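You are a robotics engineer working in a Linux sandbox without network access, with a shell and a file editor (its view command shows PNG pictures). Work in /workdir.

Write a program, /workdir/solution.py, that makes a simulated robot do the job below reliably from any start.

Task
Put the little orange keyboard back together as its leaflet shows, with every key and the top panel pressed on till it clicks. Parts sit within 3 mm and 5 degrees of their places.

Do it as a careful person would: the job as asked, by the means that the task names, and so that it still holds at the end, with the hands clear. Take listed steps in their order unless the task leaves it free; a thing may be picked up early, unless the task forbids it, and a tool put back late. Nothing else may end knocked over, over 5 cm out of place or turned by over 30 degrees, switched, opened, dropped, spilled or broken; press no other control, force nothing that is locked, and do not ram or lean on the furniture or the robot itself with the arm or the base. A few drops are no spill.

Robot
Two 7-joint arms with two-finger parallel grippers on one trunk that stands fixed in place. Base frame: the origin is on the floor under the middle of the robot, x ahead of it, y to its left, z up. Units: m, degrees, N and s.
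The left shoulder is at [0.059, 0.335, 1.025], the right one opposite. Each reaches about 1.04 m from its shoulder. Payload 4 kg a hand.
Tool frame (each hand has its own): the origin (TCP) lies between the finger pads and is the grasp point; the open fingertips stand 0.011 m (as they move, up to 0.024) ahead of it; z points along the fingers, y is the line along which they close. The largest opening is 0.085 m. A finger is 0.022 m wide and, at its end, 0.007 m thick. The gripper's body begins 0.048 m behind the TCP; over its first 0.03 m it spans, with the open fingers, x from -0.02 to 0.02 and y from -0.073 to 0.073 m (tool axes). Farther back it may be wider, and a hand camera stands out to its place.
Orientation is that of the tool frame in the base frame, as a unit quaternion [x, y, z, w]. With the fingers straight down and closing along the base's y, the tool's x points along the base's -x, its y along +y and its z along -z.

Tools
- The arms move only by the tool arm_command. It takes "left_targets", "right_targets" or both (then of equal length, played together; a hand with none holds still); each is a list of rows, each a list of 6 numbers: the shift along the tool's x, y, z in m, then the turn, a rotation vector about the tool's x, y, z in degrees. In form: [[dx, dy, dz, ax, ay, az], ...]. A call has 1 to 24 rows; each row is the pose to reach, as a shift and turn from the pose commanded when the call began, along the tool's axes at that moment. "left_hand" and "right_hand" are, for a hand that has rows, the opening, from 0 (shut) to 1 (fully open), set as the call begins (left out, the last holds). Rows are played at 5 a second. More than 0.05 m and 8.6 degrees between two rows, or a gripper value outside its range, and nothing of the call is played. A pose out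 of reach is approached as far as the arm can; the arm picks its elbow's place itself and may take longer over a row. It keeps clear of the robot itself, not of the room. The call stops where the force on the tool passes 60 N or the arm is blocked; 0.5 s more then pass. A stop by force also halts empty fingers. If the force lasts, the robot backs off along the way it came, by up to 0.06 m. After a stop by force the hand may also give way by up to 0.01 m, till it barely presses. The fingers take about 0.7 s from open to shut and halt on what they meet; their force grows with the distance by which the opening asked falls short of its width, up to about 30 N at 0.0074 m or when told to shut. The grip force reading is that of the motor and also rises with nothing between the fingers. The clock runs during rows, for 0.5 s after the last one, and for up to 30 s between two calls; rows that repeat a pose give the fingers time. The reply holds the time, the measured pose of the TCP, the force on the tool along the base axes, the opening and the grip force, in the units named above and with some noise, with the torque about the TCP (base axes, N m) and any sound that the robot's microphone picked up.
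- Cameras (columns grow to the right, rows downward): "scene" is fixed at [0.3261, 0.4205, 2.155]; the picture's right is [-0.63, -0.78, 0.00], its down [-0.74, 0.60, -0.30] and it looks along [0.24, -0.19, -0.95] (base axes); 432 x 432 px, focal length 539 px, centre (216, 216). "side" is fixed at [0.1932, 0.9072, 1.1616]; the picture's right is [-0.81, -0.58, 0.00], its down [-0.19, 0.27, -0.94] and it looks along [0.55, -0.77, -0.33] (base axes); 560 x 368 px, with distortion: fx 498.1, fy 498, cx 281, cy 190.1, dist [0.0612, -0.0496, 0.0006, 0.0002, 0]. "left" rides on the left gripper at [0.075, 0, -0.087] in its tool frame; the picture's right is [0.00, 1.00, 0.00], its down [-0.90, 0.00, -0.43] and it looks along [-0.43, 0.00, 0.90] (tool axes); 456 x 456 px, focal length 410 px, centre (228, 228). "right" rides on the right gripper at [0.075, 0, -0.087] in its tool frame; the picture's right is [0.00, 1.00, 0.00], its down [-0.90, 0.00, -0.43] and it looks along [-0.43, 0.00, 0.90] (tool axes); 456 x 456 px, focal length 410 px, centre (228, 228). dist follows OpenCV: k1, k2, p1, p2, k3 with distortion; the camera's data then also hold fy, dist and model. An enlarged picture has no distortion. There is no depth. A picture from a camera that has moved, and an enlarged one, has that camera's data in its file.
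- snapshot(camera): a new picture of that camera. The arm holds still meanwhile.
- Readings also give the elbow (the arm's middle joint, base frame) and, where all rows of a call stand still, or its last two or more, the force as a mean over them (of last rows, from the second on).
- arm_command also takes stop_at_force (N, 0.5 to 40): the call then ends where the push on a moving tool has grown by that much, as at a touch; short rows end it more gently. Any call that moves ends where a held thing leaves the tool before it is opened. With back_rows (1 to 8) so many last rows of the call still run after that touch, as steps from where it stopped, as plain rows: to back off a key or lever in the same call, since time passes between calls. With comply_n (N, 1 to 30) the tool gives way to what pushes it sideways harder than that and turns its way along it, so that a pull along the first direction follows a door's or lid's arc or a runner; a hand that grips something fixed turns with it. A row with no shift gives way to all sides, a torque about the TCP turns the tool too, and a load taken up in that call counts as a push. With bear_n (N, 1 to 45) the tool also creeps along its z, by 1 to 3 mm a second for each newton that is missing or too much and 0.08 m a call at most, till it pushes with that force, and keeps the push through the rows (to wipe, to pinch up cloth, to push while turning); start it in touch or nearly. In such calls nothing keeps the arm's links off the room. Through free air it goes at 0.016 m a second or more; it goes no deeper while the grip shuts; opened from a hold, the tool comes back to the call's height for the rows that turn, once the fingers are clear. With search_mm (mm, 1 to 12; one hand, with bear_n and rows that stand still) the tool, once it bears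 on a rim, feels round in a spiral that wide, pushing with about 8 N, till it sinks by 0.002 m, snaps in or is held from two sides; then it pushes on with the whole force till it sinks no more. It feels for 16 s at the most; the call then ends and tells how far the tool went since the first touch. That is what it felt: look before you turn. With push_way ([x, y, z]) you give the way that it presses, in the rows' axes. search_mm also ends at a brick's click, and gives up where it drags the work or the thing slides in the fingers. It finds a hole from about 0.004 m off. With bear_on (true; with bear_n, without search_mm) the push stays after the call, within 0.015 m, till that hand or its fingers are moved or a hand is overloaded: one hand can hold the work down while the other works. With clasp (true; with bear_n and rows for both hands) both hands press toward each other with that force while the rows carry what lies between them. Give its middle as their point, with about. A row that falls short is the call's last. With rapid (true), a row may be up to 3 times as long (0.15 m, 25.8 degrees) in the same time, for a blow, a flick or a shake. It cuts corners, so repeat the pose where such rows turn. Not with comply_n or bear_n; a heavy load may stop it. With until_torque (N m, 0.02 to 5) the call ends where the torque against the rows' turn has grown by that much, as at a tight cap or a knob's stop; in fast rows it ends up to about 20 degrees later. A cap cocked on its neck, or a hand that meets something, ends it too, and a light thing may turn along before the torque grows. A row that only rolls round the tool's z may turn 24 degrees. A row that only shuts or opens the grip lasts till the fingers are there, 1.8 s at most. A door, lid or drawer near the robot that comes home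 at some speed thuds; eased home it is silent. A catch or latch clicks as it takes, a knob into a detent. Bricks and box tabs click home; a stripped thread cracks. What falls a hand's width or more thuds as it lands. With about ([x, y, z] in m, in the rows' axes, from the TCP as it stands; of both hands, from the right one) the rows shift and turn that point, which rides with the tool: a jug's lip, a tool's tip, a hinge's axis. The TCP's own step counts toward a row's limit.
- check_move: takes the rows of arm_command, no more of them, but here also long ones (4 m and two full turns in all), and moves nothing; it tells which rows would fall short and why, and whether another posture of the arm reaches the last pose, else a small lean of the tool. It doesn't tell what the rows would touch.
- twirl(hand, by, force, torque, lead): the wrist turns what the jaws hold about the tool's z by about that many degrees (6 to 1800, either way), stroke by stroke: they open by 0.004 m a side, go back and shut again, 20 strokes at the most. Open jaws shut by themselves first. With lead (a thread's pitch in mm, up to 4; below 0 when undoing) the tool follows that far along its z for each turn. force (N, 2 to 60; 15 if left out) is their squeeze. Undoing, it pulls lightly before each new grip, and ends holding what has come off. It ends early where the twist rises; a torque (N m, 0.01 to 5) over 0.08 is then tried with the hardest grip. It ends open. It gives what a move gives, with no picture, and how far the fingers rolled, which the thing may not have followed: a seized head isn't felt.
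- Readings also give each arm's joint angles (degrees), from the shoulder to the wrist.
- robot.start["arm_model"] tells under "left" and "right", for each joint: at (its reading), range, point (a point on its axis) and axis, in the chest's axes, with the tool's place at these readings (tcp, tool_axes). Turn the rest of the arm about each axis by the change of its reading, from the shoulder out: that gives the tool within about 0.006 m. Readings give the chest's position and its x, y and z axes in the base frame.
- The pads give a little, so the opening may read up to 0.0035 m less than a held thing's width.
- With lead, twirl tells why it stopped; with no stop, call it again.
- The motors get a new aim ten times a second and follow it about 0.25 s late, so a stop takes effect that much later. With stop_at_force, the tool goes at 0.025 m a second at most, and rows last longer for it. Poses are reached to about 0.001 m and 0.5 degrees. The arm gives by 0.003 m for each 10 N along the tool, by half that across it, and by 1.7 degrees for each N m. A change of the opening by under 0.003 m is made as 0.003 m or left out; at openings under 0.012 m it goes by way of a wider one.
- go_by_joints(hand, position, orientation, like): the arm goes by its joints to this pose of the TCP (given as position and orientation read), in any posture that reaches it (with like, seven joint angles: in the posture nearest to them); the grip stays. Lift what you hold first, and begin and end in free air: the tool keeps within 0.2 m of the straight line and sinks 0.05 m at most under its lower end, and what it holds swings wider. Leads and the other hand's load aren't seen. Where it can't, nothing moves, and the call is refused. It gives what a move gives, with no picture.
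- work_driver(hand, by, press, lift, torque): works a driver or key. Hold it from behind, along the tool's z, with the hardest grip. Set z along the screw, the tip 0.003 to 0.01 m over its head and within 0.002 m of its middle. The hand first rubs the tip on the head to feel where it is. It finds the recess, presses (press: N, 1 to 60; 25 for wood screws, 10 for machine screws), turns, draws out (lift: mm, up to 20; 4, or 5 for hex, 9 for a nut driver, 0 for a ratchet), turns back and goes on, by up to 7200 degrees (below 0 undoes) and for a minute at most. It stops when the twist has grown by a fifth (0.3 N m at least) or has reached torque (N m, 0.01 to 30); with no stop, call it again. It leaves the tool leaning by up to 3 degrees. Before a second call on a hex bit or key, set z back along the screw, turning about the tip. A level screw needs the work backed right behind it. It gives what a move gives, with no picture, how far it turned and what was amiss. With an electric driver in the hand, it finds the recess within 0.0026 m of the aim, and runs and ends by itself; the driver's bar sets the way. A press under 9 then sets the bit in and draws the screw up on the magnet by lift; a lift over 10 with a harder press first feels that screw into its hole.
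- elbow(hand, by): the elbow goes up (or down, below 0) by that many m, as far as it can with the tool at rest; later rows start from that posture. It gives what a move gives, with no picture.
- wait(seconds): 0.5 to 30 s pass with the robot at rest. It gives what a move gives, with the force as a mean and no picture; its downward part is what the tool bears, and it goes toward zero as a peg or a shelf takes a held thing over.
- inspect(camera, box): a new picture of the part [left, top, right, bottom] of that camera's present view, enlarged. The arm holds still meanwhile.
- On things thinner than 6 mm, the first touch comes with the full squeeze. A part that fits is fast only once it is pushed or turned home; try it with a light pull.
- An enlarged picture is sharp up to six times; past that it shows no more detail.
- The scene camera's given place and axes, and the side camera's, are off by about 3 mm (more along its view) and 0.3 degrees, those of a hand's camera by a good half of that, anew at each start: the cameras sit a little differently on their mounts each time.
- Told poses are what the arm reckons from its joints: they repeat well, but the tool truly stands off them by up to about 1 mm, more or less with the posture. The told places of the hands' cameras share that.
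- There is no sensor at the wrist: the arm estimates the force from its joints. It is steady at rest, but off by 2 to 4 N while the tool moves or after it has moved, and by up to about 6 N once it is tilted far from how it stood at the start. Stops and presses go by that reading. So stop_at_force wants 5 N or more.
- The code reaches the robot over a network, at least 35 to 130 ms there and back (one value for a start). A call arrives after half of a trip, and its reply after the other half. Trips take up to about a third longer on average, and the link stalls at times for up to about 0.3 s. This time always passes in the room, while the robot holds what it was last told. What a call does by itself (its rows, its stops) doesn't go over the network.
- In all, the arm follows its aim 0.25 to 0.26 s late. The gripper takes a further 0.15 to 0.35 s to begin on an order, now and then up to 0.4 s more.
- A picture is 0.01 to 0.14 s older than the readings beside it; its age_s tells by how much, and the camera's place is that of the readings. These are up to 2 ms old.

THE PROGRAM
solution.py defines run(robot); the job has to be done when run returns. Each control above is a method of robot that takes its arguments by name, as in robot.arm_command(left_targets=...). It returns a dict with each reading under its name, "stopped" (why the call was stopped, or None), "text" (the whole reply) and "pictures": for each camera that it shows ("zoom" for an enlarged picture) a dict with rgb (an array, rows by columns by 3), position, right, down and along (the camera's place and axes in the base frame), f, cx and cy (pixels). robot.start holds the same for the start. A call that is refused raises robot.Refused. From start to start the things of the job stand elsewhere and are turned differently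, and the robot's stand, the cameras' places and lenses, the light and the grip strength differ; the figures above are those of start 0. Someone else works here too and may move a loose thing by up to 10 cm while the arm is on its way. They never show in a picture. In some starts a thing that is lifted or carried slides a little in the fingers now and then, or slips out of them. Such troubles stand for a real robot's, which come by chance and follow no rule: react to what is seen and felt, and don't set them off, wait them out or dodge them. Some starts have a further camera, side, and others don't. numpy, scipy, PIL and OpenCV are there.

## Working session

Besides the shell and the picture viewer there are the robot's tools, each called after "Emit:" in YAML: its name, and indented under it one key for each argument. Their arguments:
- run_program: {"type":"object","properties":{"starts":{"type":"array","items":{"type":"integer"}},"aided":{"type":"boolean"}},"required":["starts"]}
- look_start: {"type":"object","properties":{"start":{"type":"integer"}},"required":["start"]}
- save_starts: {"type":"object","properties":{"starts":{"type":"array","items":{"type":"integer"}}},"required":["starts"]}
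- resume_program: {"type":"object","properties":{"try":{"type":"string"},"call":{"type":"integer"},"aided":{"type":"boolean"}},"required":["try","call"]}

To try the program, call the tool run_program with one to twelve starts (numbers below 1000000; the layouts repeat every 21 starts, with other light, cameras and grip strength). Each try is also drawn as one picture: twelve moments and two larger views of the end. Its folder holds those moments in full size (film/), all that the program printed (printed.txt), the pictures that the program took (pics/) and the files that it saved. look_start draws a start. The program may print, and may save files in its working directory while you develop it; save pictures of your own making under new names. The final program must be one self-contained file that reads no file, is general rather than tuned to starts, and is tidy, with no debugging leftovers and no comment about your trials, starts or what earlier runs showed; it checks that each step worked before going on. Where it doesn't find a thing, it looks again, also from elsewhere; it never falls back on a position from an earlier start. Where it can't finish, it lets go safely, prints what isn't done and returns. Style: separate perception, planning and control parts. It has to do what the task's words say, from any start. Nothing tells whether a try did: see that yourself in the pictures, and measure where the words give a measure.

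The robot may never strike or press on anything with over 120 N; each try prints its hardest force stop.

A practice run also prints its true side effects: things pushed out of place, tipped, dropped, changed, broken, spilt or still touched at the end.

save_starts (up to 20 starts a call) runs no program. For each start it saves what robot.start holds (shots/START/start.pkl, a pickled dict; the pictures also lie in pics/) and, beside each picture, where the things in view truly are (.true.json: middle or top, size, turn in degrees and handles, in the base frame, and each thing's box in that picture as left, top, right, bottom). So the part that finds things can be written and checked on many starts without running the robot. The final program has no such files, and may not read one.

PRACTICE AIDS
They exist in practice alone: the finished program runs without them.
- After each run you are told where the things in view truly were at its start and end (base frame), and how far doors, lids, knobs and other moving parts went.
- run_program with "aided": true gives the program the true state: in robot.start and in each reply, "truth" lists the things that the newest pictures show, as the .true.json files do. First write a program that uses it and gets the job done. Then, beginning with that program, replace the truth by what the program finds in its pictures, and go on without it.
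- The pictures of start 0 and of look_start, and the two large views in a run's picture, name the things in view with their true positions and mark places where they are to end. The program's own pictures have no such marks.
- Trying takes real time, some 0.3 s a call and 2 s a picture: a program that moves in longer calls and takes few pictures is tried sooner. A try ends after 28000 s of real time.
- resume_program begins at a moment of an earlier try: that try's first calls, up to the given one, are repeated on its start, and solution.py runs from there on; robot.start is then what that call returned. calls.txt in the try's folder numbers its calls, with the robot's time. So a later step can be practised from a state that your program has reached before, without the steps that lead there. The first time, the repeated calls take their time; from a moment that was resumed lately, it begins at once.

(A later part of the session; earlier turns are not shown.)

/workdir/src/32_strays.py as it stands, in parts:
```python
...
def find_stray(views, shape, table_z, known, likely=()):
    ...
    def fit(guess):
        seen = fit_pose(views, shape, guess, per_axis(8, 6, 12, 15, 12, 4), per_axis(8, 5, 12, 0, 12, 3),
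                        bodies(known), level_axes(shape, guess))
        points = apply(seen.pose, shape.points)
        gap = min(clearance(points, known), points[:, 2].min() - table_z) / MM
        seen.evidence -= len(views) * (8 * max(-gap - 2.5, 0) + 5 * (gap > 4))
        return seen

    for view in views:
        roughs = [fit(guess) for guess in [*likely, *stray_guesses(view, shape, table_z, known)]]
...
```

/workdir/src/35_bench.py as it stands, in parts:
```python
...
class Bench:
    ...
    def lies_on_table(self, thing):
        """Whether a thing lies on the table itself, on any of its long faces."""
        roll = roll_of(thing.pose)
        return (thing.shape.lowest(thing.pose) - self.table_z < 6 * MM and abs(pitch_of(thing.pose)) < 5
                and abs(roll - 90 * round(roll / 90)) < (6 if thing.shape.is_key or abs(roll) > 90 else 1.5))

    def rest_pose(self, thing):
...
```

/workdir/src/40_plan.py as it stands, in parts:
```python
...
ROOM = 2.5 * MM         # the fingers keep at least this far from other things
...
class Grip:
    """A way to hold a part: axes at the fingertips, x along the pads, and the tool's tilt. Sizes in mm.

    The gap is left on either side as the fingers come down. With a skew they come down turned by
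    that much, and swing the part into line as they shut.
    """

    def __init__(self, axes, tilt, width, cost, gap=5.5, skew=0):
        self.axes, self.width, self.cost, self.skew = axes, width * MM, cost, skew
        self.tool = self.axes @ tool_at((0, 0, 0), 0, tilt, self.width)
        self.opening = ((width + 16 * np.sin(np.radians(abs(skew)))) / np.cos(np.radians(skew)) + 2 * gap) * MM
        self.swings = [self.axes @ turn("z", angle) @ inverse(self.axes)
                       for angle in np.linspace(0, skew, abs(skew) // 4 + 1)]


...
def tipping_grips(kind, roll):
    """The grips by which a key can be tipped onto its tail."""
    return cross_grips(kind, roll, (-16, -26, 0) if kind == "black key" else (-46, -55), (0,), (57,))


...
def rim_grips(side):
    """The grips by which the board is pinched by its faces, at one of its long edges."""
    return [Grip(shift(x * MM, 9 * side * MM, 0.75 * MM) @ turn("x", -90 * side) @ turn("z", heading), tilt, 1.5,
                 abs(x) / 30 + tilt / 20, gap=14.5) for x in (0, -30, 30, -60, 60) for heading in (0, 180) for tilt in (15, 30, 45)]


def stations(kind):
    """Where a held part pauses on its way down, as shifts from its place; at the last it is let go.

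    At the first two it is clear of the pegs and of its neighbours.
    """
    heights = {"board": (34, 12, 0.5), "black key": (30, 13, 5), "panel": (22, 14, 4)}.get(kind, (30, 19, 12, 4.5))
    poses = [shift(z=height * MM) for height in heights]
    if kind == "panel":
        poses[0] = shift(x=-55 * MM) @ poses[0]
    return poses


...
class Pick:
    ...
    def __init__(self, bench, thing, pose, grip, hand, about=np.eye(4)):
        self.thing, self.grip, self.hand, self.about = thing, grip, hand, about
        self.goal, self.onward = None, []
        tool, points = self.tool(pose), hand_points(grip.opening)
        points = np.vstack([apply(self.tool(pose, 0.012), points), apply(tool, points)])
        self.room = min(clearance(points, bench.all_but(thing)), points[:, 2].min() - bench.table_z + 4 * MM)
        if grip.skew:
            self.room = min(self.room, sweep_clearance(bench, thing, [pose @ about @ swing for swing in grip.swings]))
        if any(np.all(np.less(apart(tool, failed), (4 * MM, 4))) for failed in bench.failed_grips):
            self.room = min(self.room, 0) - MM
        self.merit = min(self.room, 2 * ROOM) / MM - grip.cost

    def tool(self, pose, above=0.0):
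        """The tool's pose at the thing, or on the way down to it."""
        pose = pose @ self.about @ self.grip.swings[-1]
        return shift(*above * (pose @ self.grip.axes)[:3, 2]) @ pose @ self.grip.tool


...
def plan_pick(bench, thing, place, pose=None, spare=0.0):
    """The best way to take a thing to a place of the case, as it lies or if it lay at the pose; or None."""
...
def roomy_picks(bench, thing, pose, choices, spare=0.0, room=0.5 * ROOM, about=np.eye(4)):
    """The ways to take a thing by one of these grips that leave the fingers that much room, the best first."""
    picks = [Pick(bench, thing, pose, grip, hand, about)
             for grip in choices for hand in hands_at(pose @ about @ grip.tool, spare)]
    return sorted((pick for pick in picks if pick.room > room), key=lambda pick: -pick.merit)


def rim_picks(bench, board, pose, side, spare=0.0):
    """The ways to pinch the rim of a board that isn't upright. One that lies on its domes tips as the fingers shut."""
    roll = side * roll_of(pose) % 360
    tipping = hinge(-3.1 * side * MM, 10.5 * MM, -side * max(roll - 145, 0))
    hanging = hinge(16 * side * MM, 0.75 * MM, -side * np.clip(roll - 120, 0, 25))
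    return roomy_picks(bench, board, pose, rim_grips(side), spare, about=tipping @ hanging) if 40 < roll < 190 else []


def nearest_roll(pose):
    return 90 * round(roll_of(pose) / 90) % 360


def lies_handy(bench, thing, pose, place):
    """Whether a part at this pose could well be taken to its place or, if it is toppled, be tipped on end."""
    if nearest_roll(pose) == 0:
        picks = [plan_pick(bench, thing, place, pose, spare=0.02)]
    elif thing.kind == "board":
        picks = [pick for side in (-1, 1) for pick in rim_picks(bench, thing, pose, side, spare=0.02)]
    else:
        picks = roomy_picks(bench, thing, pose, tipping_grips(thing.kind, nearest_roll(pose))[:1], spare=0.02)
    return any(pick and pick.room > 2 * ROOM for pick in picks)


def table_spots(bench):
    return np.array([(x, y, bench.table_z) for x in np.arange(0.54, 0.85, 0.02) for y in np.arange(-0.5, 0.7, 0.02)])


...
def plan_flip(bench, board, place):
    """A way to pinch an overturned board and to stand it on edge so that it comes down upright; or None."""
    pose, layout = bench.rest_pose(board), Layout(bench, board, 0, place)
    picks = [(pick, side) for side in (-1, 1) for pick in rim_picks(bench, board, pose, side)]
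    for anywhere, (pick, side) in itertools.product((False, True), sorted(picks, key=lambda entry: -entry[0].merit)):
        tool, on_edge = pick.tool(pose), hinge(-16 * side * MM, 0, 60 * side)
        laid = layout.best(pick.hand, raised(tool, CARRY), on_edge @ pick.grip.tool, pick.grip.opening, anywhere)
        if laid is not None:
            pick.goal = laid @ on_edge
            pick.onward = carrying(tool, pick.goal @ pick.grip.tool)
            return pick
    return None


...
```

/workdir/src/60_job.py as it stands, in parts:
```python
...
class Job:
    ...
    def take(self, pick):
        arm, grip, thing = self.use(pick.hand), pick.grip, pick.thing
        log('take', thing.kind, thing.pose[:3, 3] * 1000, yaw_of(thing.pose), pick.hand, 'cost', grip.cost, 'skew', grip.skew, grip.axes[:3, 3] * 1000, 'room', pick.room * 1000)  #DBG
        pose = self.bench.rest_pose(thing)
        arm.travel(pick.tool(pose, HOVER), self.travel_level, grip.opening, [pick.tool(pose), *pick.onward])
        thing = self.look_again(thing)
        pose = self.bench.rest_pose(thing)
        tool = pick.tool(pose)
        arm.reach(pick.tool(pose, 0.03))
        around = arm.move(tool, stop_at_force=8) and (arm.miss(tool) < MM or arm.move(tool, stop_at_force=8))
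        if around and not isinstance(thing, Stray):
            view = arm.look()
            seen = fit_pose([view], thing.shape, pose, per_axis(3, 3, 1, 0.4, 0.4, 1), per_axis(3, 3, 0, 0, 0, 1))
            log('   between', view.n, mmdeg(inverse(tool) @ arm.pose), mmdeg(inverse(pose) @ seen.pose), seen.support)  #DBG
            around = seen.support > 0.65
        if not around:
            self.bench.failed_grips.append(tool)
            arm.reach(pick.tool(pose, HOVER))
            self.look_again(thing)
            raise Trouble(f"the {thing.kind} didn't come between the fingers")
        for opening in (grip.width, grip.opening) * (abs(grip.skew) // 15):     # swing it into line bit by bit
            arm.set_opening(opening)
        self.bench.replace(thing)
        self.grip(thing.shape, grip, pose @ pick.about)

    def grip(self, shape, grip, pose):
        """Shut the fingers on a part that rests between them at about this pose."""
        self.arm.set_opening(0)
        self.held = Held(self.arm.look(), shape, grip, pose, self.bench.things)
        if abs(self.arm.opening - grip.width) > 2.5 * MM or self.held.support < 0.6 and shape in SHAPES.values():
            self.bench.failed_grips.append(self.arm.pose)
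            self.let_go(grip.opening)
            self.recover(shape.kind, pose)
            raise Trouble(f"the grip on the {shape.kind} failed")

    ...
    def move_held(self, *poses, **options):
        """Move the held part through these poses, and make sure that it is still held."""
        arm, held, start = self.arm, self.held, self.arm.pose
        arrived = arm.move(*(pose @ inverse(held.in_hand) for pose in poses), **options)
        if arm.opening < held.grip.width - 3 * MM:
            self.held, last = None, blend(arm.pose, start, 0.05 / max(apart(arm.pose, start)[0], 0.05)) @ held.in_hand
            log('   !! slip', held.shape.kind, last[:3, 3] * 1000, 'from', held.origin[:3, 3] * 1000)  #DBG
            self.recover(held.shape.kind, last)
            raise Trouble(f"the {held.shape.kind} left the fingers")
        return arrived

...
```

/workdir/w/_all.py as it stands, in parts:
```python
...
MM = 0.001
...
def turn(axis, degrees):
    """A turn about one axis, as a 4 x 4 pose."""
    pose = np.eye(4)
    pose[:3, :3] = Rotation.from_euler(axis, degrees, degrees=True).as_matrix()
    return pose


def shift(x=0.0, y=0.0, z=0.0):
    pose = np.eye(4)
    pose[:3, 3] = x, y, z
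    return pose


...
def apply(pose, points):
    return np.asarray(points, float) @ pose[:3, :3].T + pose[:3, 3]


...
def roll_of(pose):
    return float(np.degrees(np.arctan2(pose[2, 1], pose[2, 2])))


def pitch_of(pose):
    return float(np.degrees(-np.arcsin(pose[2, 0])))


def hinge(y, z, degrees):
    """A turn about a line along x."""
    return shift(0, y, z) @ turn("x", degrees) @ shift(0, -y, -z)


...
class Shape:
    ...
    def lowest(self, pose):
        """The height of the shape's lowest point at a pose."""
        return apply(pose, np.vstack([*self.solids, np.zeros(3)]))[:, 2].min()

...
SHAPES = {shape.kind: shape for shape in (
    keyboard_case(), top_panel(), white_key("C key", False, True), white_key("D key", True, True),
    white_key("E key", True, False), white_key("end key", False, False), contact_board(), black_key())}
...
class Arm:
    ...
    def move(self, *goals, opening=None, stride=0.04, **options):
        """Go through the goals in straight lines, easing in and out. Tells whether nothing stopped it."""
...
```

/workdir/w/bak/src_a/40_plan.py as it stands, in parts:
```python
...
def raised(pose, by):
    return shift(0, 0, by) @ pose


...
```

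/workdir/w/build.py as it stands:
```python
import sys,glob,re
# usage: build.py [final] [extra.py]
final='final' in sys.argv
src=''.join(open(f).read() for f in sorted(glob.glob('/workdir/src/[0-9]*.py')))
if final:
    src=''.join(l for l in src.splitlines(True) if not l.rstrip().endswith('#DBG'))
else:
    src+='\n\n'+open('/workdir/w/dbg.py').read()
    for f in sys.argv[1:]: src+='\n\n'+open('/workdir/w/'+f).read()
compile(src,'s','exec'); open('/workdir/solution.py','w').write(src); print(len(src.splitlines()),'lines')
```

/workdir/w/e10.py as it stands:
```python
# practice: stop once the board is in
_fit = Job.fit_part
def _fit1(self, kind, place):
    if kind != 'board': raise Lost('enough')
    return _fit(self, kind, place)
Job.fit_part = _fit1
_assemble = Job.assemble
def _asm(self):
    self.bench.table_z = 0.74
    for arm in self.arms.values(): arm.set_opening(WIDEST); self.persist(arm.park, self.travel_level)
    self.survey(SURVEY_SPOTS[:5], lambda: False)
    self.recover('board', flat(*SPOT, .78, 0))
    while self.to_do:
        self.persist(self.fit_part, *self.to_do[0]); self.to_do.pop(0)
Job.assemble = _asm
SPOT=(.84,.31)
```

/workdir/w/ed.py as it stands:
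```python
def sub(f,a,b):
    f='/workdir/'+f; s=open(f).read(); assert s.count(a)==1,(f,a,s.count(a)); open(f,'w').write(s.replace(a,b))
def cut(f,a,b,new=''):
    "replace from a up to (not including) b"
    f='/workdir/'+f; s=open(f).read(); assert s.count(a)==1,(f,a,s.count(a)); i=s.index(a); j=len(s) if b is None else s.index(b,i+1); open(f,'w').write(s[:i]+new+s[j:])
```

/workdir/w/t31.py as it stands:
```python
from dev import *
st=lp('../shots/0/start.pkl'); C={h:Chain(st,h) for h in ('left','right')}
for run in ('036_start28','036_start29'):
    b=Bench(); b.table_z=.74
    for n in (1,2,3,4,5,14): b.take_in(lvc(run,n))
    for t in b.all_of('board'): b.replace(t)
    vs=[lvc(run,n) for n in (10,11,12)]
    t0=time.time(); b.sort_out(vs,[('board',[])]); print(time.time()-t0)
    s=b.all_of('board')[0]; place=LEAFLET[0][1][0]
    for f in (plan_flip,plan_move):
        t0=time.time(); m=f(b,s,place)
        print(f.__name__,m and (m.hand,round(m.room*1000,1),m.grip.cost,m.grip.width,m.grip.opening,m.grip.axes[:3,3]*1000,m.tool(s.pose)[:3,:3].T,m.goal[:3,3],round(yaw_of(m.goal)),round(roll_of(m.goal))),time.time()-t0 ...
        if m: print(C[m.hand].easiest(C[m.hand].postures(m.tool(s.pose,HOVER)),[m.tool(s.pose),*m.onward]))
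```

View /workdir/w/a.png

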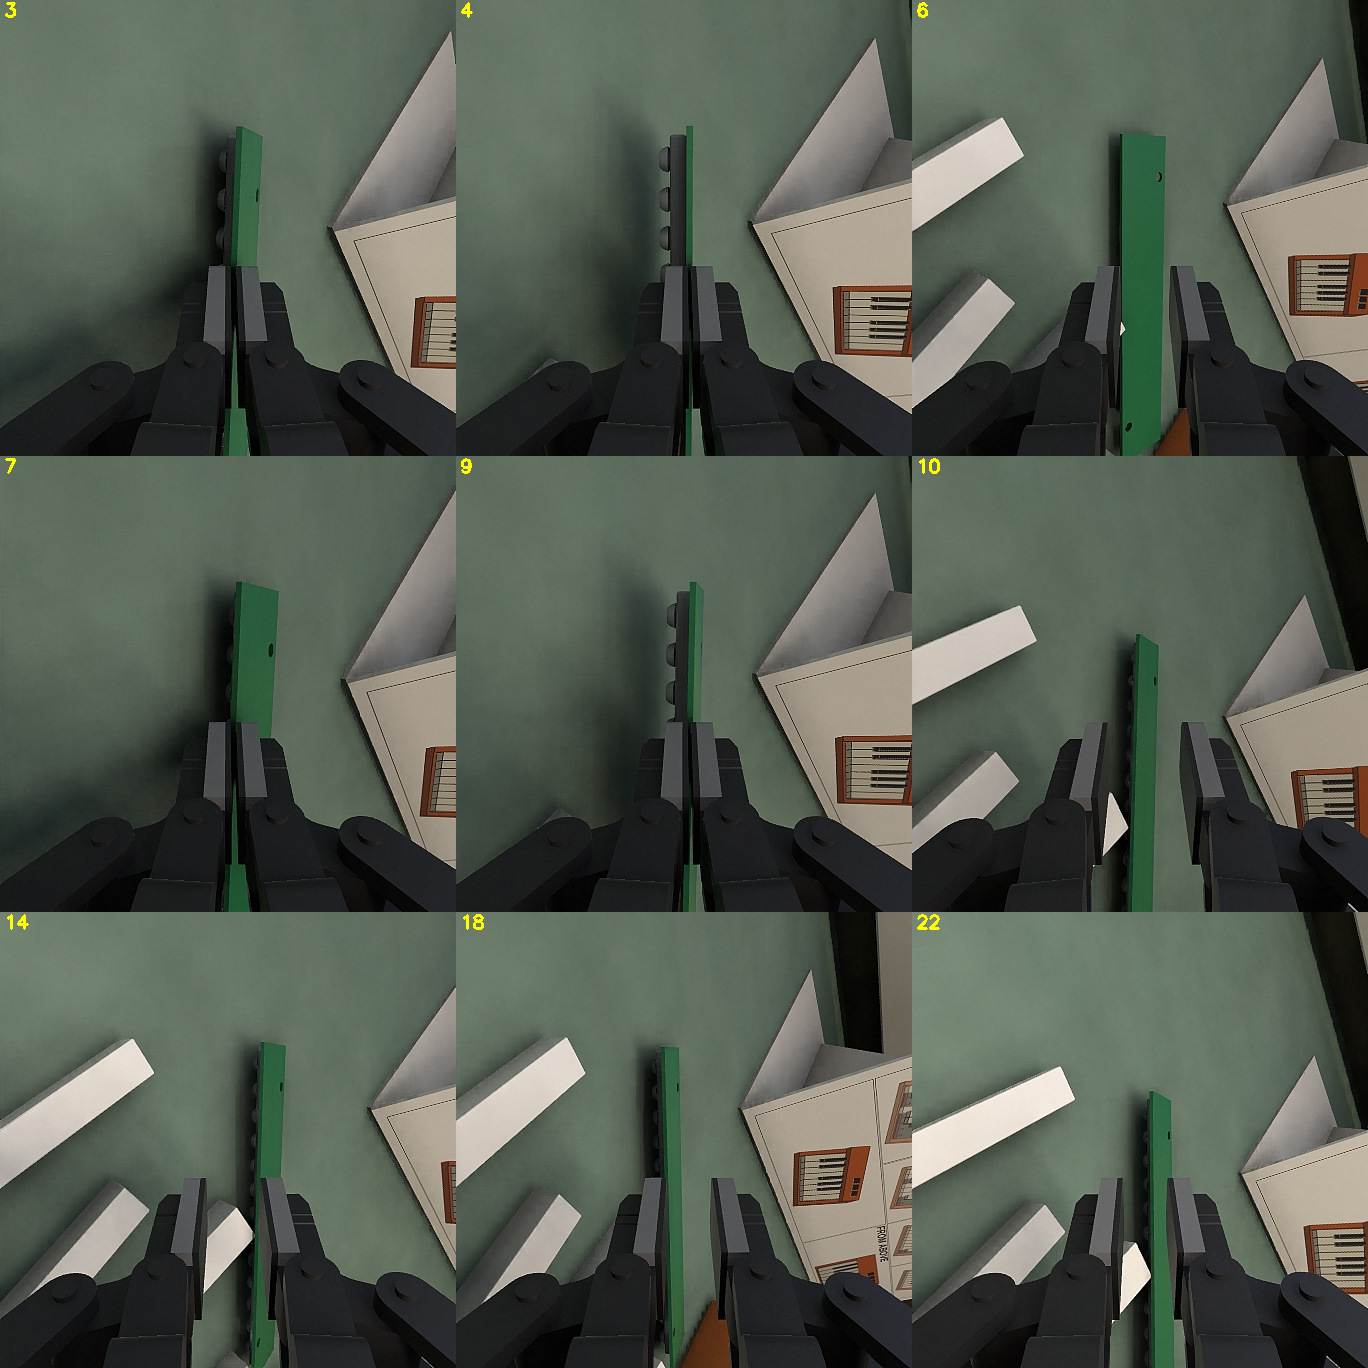

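```bash
cd /workdir; bash w/lg.sh 036_start28 47 50 full | grep -E "stray|round" | tail -3 | cut -c1-200;  bash w/lg.sh 036_start29 74 77 full | grep -E "stray|round" | tail -3| cut -c1-200; grep -h "stray board" runs/0[23][0-5]*/log.txt runs/02*/log.txt | sort -u | awk '{print $(NF-1), $NF, $0}' | sort -rn | head -12 | cut -c1-120; cat > w/x8.py <<'E'
from ed import *
sub('src/35_bench.py','''        roll = roll_of(thing.pose)
        return (thing.shape.lowest(thing.pose) - self.table_z < 6 * MM and abs(pitch_of(thing.pose)) < 5
                and abs(roll - 90 * round(roll / 90)) < (6 if thing.shape.is_key or abs(roll) > 90 else 1.5))''','''        roll = roll_of(thing.pose)
        play = 6 if thing.shape.is_key else 15 if abs(roll) > 135 else 1.5
        return (thing.shape.lowest(thing.pose) - self.table_z < 6 * MM and abs(pitch_of(thing.pose)) < 5
                and abs(roll - 90 * round(roll / 90)) < play)''')
sub('src/40_plan.py','''    that much, and swing the part into line as they shut.
    """

    def __init__(self, axes, tilt, width, cost, gap=5.5, skew=0):
        self.axes, self.width, self.cost, self.skew = axes, width * MM, cost, skew
''','''    that much, and swing the part into line as they shut. With an aside they come down beside the
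    part, by that much along its y, and then go in.
    """

    def __init__(self, axes, tilt, width, cost, gap=5.5, skew=0, aside=0):
        self.axes, self.width, self.cost, self.skew, self.aside = axes, width * MM, cost, skew, aside * MM
''')
cut('src/40_plan.py','''    return [Grip(shift(x * MM, 9 * side''','def stations','''    return [Grip(shift(x * MM, 9.5 * side * MM, 0.75 * MM) @ turn("x", -90 * side) @ turn("z", heading),
                 tilt, 2, abs(x) / 20 + tilt / 10, gap=7, aside=10 * side)
            for x in (0, -30, 30) for heading in (0, 180) for tilt in (15, 30)]


''')
sub('src/40_plan.py','''        points = np.vstack([apply(self.tool(pose, 0.012), points), apply(tool, points)])
''','''        points = np.vstack([apply(station, points) for station in (self.tool(pose, 0.012), *self.way_in(pose))])
''')
sub('src/40_plan.py','''        pose = pose @ self.about @ self.grip.swings[-1]
        return shift(*above * (pose @ self.grip.axes)[:3, 2]) @ pose @ self.grip.tool
''','''        pose = pose @ shift(y=self.grip.aside * (above > 0)) @ self.about @ self.grip.swings[-1]
        return shift(*above * (pose @ self.grip.axes)[:3, 2]) @ pose @ self.grip.tool

    def way_in(self, pose):
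        """The tool's last poses on its way to the thing."""
        return [self.tool(pose, 0.5 * MM)] * bool(self.grip.aside) + [self.tool(pose)]
''')
cut('src/40_plan.py','def rim_picks(','def nearest_roll','''def rim_picks(bench, board, pose, side, spare=0.0):
    """The ways to pinch a rim of a board that isn't upright. If it lies on its domes, a finger goes under the rim."""
    roll = side * roll_of(pose) % 360
    tipping = hinge(4.5 * side * MM, 8.2 * MM, -side * max(roll - 135, 0))
    return roomy_picks(bench, board, pose, rim_grips(side), spare, ROOM, tipping) if 40 < roll < 190 else []


''')
cut('src/40_plan.py','''    if nearest_roll(pose) == 0:
        picks = [plan_pick''','def table_spots','''    if nearest_roll(pose) == 0:
        picks = [plan_pick(bench, thing, place, pose, spare=0.02)]
    elif thing.shape.is_key:
        picks = roomy_picks(bench, thing, pose, tipping_grips(thing.kind, nearest_roll(pose))[:1], spare=0.02)
    else:
        return any(rim_picks(bench, thing, pose, side, spare=0.03) for side in (-1, 1))
    return any(pick and pick.room > 2 * ROOM for pick in picks)


''')
sub('src/40_plan.py','be tipped on end."""','be turned over."""')
sub('src/40_plan.py','hinge(-16 * side * MM, 0, 60 * side)','raised(hinge(-16 * side * MM, 0, 45 * side), 5 * MM)')
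sub('src/60_job.py','around = arm.move(tool, stop_at_force=8) and','around = arm.move(*pick.way_in(pose), stop_at_force=8) and')
sub('src/60_job.py','''        if abs(self.arm.opening - grip.width) > 2.5 * MM or self.held.support < 0.6 and shape in SHAPES.values():''','''        felt = max(grip.width - 2.5 * MM, MM) < self.arm.opening < grip.width + 2.5 * MM
        if not felt or self.held.support < 0.6 and shape in SHAPES.values():''')
sub('src/60_job.py','if arm.opening < held.grip.width - 3 * MM:','if arm.opening < max(held.grip.width - 3 * MM, MM):')
sub('src/32_strays.py','''        seen.evidence -= len(views) * (8 * max(-gap - 2.5, 0) + 5 * (gap > 4))
''','''        seen.evidence -= len(views) * (8 * max(-gap - 2.5, 0) + 5 * (gap > 4))
        if not shape.is_key and (seen.support < 0.85 or 50 < abs(roll_of(seen.pose)) < 125):
            seen.evidence = min(seen.evidence, seen.support)      # edge on, it would fit any straight line
''')
E
cd w; python3 x8.py; OMP_NUM_THREADS=1 python3 t31.py | cut -c1-300
```

```text
   stray board [744.6  668.42 779.69] ypr [  0.02   0.03 -20.22] 0.816 64.300
   stray board [744.6  668.42 779.69] ypr [  0.02   0.03 -20.22] 0.816 64.300
round [47, 48, 49] board [740. 480.] [] [('board', ([744.6 , 668.42, 779.69]), ([  0.02,   0.03, -20.22]))]
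   stray board [ 915.21 -596.55  758.07] ypr [84.69 11.15 14.57] 0.193 -107.296
   stray board [ 915.21 -596.55  758.07] ypr [84.69 11.15 14.57] 0.193 -107.296
round [74, 75, 76] board [ 820. -420.] ['board', 'black key', 'black key', 'black key', 'black key', 'black key'] []
0.974 415.831    stray board [835.41 369.24 739.26] ypr [74.06  0.01 -0.07] 0.974 415.831
0.972 398.833    stray board [718.6  117.28 775.51] ypr [123.7    2.15  -5.01] 0.972 398.833
0.970 411.292    stray board [877.5  296.03 740.13] ypr [82.15  0.06 -0.15] 0.970 411.292
0.965 408.368    stray board [878.88 277.16 740.04] ypr [159.57  -0.16   0.07] 0.965 408.368
0.960 403.231    stray board [789.92 227.43 740.33] ypr [177.61  -0.11   0.22] 0.960 403.231
0.954 397.771    stray board [841.91 313.97 739.63] ypr [66.92  0.04  0.1 ] 0.954 397.771
0.953 397.328    stray board [798.8  267.78 741.23] ypr [109.38   0.01  -0.48] 0.953 397.328
0.935 368.595    stray board [712.04 169.62 775.28] ypr [118.     2.62  -5.23] 0.935 368.595
0.922 369.551    stray board [985.84 424.95 741.61] ypr [55.    0.3  -0.24] 0.922 369.551
0.916 365.064    stray board [780.79 206.19 740.43] ypr [169.45  -0.15   0.67] 0.916 365.064
0.911 335.133    stray board [747.87 117.05 769.49] ypr [-93.87   6.53   5.02] 0.911 335.133
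0.904 354.299    stray board [861.92 244.76 738.7 ] ypr [108.49  -0.11   1.21] 0.904 354.299
   rough 010 board [(np.float64(0.56), -286), (np.float64(0.57), -28), (np.float64(0.99), 100), (np.float64(0.57), -283), (np.float64(0.66), -484), (np.float64(0.56), -462), (np.float64(0.99), 100)]
   stray board [802.59 284.88 751.42] ypr [-125.48   -0.1  -177.91] 0.990 103.260
12.499407529830933
plan_flip None 0.13445734977722168
plan_move ('left', np.float64(8.2), np.float64(2.405882352941177), np.float64(0.0315), np.float64(0.0425), array([-36.65,  -0.  ,   5.5 ]), array([[ 0.39,  0.59,  0.71],
       [ 0.81, -0.58,  0.04],
       [ 0.43,  0.56, -0.71]]), array([0.76, 0.54, 0.75]), -90, 180) 4.5632829666137695
(0.5, array([  17.45,   62.82,    0.85,   55.19,   51.62,   56.31, -100.46]))
   rough 010 board [(np.float64(0.97), 96), (np.float64(0.7), -11), (np.float64(0.56), -88), (np.float64(1.0), 93), (np.float64(0.3), -620), (np.float64(0.56), -363), (np.float64(0.57), -769)]
   stray board [885.9  344.3  750.56] ypr [127.92   0.08 179.34] 0.979 96.696
11.81078028678894
plan_flip None 0.10320758819580078
plan_move ('left', np.float64(6.9), np.float64(1.2694117647058822), np.float64(0.0315), np.float64(0.0425), array([ 5.24, -0.  ,  8.5 ]), array([[ 0.43, -0.56,  0.71],
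       [-0.79, -0.61, -0.01],
       [ 0.44, -0.55, -0.71]]), array([0.58, 0.22, 0.75]), 60, 180) 0.22739696502685547
(0.5, array([ -7.  ,  75.56,  40.89,  32.31,  93.82, -75.07, -89.18]))
```

```bash
cd /workdir; grep -h "stray panel" runs/0*/log.txt | sort -u | awk '{print $(NF-1), $NF, $0}' | sort -rn | head -12 | cut -c1-120; python3 w/build.py e10.py
```

```text
0.989 106.777    stray panel [697.24  50.28 786.03] ypr [-1.59 -0.56  0.03] 0.989 106.777
0.980 109.484    stray panel [779.41 -90.58 739.87] ypr [-13.2   -3.69  -0.31] 0.980 109.484
0.969 109.424    stray panel [714.94 -35.57 773.63] ypr [ 1.18 -1.45 16.09] 0.969 109.424
0.967 105.597    stray panel [709.54  70.92 786.66] ypr [-5.64 -0.45 -0.27] 0.967 105.597
0.967 101.883    stray panel [717.55 -31.21 772.26] ypr [-0.76 -9.05 14.61] 0.967 101.883
0.966 108.512    stray panel [ 861.85 -175.6   739.14] ypr [-28.35   0.03  -0.5 ] 0.966 108.512
0.954 97.168    stray panel [701.52  56.68 784.35] ypr [-7.41 13.48  0.42] 0.954 97.168
0.930 95.890    stray panel [717.1  121.04 786.32] ypr [-0.92 -0.69 -0.4 ] 0.930 95.890
0.910 83.366    stray panel [709.1   65.58 786.99] ypr [-0.15 -1.17 -0.03] 0.910 83.366
2289 lines
```

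Emit:
resume_program:
  try: "036_start28"
  call: 44

```text
start 28: the program ran to its end; ended at 317 s after 103 calls; force stops 0; side effects: none; picture: runs/041_start28/film.png
truly, at the start (base frame, m): keyboard case middle [0.689, 0.081, 0.764], turned -92.0 degrees; contact board middle [0.83, 0.316, 0.745], turned -85.0 degrees; black key middle [0.661, 0.462, 0.753], turned -72.0 degrees; black key middle [0.635, 0.525, 0.753], turned -95.0 degrees; black key middle [0.7, -0.277, 0.753], turned -93.0 degrees; black key middle [0.71, -0.324, 0.753], turned -75.0 degrees; black key middle [0.593, -0.365, 0.753], turned -95.0 degrees; white key middle [0.647, -0.124, 0.748], turned -94.0 degrees; white key middle [0.662, 0.247, 0.748], turned -101.0 degrees; white key middle [0.676, 0.36, 0.748], turned -86.0 degrees; white key middle [0.718, 0.409, 0.748], turned -96.0 degrees; white key middle [0.764, -0.073, 0.748], turned -92.0 degrees; white key middle [0.679, -0.235, 0.748], turned -85.0 degrees; white key middle [0.638, -0.17, 0.748], turned -92.0 degrees; white key middle [0.712, 0.309, 0.748], turned -96.0 degrees; top panel middle [0.849, -0.224, 0.749], turned -91.0 degrees
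truly, at the end (base frame, m): keyboard case middle [0.689, 0.081, 0.764], turned -92.0 degrees; contact board middle [0.694, 0.081, 0.753], turned 88.0 degrees; black key middle [0.661, 0.462, 0.753], turned -72.0 degrees; black key middle [0.635, 0.525, 0.753], turned -95.0 degrees; black key middle [0.7, -0.277, 0.753], turned -93.0 degrees; black key middle [0.71, -0.324, 0.753], turned -75.0 degrees; black key middle [0.593, -0.365, 0.753], turned -95.0 degrees; white key middle [0.647, -0.124, 0.748], turned -94.0 degrees; white key middle [0.662, 0.247, 0.748], turned -101.0 degrees; white key middle [0.676, 0.36, 0.748], turned -86.0 degrees; white key middle [0.718, 0.409, 0.748], turned -96.0 degrees; white key middle [0.764, -0.073, 0.748], turned -92.0 degrees; white key middle [0.679, -0.235, 0.748], turned -85.0 degrees; white key middle [0.638, -0.17, 0.748], turned -92.0 degrees; white key middle [0.712, 0.309, 0.748], turned -96.0 degrees; top panel middle [0.849, -0.224, 0.749], turned -91.0 degrees
8    !! moving board [840.  480.  750.5] 0.000 180.000
13    !! moving board [844.69 500.   756.31] 90.000 45.000
Not finished: enough. Still to be put on: black key, black key, black key, black key, black key, C key, C key, D key, D key, D key, E key, E key, end key, panel.
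```

Emit:
resume_program:
  try: "036_start29"
  call: 47

```text
start 29: the program ran to its end; ended at 342 s after 101 calls; force stops 0; side effects: none; picture: runs/042_start29/film.png
truly, at the start (base frame, m): keyboard case middle [0.735, 0.109, 0.764], turned -89.0 degrees; contact board middle [0.891, 0.381, 0.745], turned -77.0 degrees; black key middle [0.786, 0.347, 0.753], turned -100.0 degrees; black key middle [0.777, 0.476, 0.753], turned -107.0 degrees; black key middle [0.775, -0.242, 0.753], turned -107.0 degrees; black key middle [0.642, -0.296, 0.753], turned -78.0 degrees; black key middle [0.774, -0.304, 0.753], turned -92.0 degrees; white key middle [0.74, -0.124, 0.748], turned -95.0 degrees; white key middle [0.731, 0.253, 0.748], turned -91.0 degrees; white key middle [0.635, 0.358, 0.748], turned -79.0 degrees; white key middle [0.711, 0.413, 0.748], turned -89.0 degrees; white key middle [0.619, -0.059, 0.748], turned -83.0 degrees; white key middle [0.627, -0.231, 0.748], turned -80.0 degrees; white key middle [0.693, -0.18, 0.748], turned -90.0 degrees; white key middle [0.743, 0.298, 0.748], turned -87.0 degrees; top panel middle [0.876, -0.22, 0.749], turned -93.0 degrees
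truly, at the end (base frame, m): keyboard case middle [0.735, 0.109, 0.764], turned -89.0 degrees; contact board middle [0.74, 0.109, 0.753], turned 90.0 degrees; black key middle [0.768, 0.34, 0.753], turned -117.0 degrees; black key middle [0.777, 0.476, 0.753], turned -107.0 degrees; black key middle [0.775, -0.242, 0.753], turned -107.0 degrees; black key middle [0.642, -0.296, 0.753], turned -78.0 degrees; black key middle [0.774, -0.304, 0.753], turned -92.0 degrees; white key middle [0.74, -0.124, 0.748], turned -95.0 degrees; white key middle [0.731, 0.253, 0.748], turned -91.0 degrees; white key middle [0.635, 0.358, 0.748], turned -79.0 degrees; white key middle [0.711, 0.413, 0.748], turned -89.0 degrees; white key middle [0.619, -0.059, 0.748], turned -83.0 degrees; white key middle [0.627, -0.231, 0.748], turned -80.0 degrees; white key middle [0.693, -0.18, 0.748], turned -90.0 degrees; white key middle [0.743, 0.297, 0.748], turned -89.0 degrees; top panel middle [0.876, -0.22, 0.749], turned -93.0 degrees
8    !! moving board [580.  220.  750.5] 60.000 180.000
13    !! moving board [597.66 544.06 756.31] 30.000 -45.000
Not finished: enough. Still to be put on: black key, black key, black key, black key, black key, C key, C key, D key, D key, D key, E key, E key, end key, panel.
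```

```bash
cd /workdir; cp -r src w/bak/src_h; wc -l src/*; ls; ls w
```

```text
   111 src/00_head.py
   224 src/10_shapes.py
   239 src/20_fit.py
   153 src/30_detect.py
   107 src/32_strays.py
   214 src/35_bench.py
   514 src/40_plan.py
   184 src/50_control.py
   474 src/60_job.py
    14 src/90_run.py
  2234 total
pics
runs
shots
solution.py
src
start0
w
_all.py
a.png
ba.py
bak
base.py
bench_028_start10_34.pkl
bench_028_start10_40.pkl
bench_028_start10_49.pkl
bench_028_start10_55.pkl
bench_028_start12_35.pkl
bench_028_start12_41.pkl
bench_028_start12_47.pkl
bench_028_start1_26.pkl
bench_028_start1_32.pkl
bench_028_start1_41.pkl
bench_028_start1_47.pkl
bench_028_start6_39.pkl
bench_028_start6_45.pkl
bench_028_start6_51.pkl
bench_028_start6_57.pkl
bench_028_start6_63.pkl
build.py
c.png
corr0.pkl
dbg.py
dev.py
e1.py
e10.py
e11.py
e2.py
e3.py
e4.py
e5.py
e6.py
e7.py
e8.py
e9.py
ed.py
el.py
lg.sh
m2.py
man.py
mont.py
n.py
res.py
show.py
t1.py
t10.py
t11.py
t12.py
t13.py
t14.py
t15.py
t16.py
t17.py
t18.py
t2.py
t20.py
t21.py
t22.py
t23.py
t24.py
t25.py
t26.py
t27.py
t28.py
t29.py
t3.py
t30.py
t31.py
t4.py
t5.py
t6.py
t7.py
t8.py
t9.py
tri.py
x1.py
x2.py
x3.py
x4.py
x5.py
x6.py
x7.py
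x8.py
```

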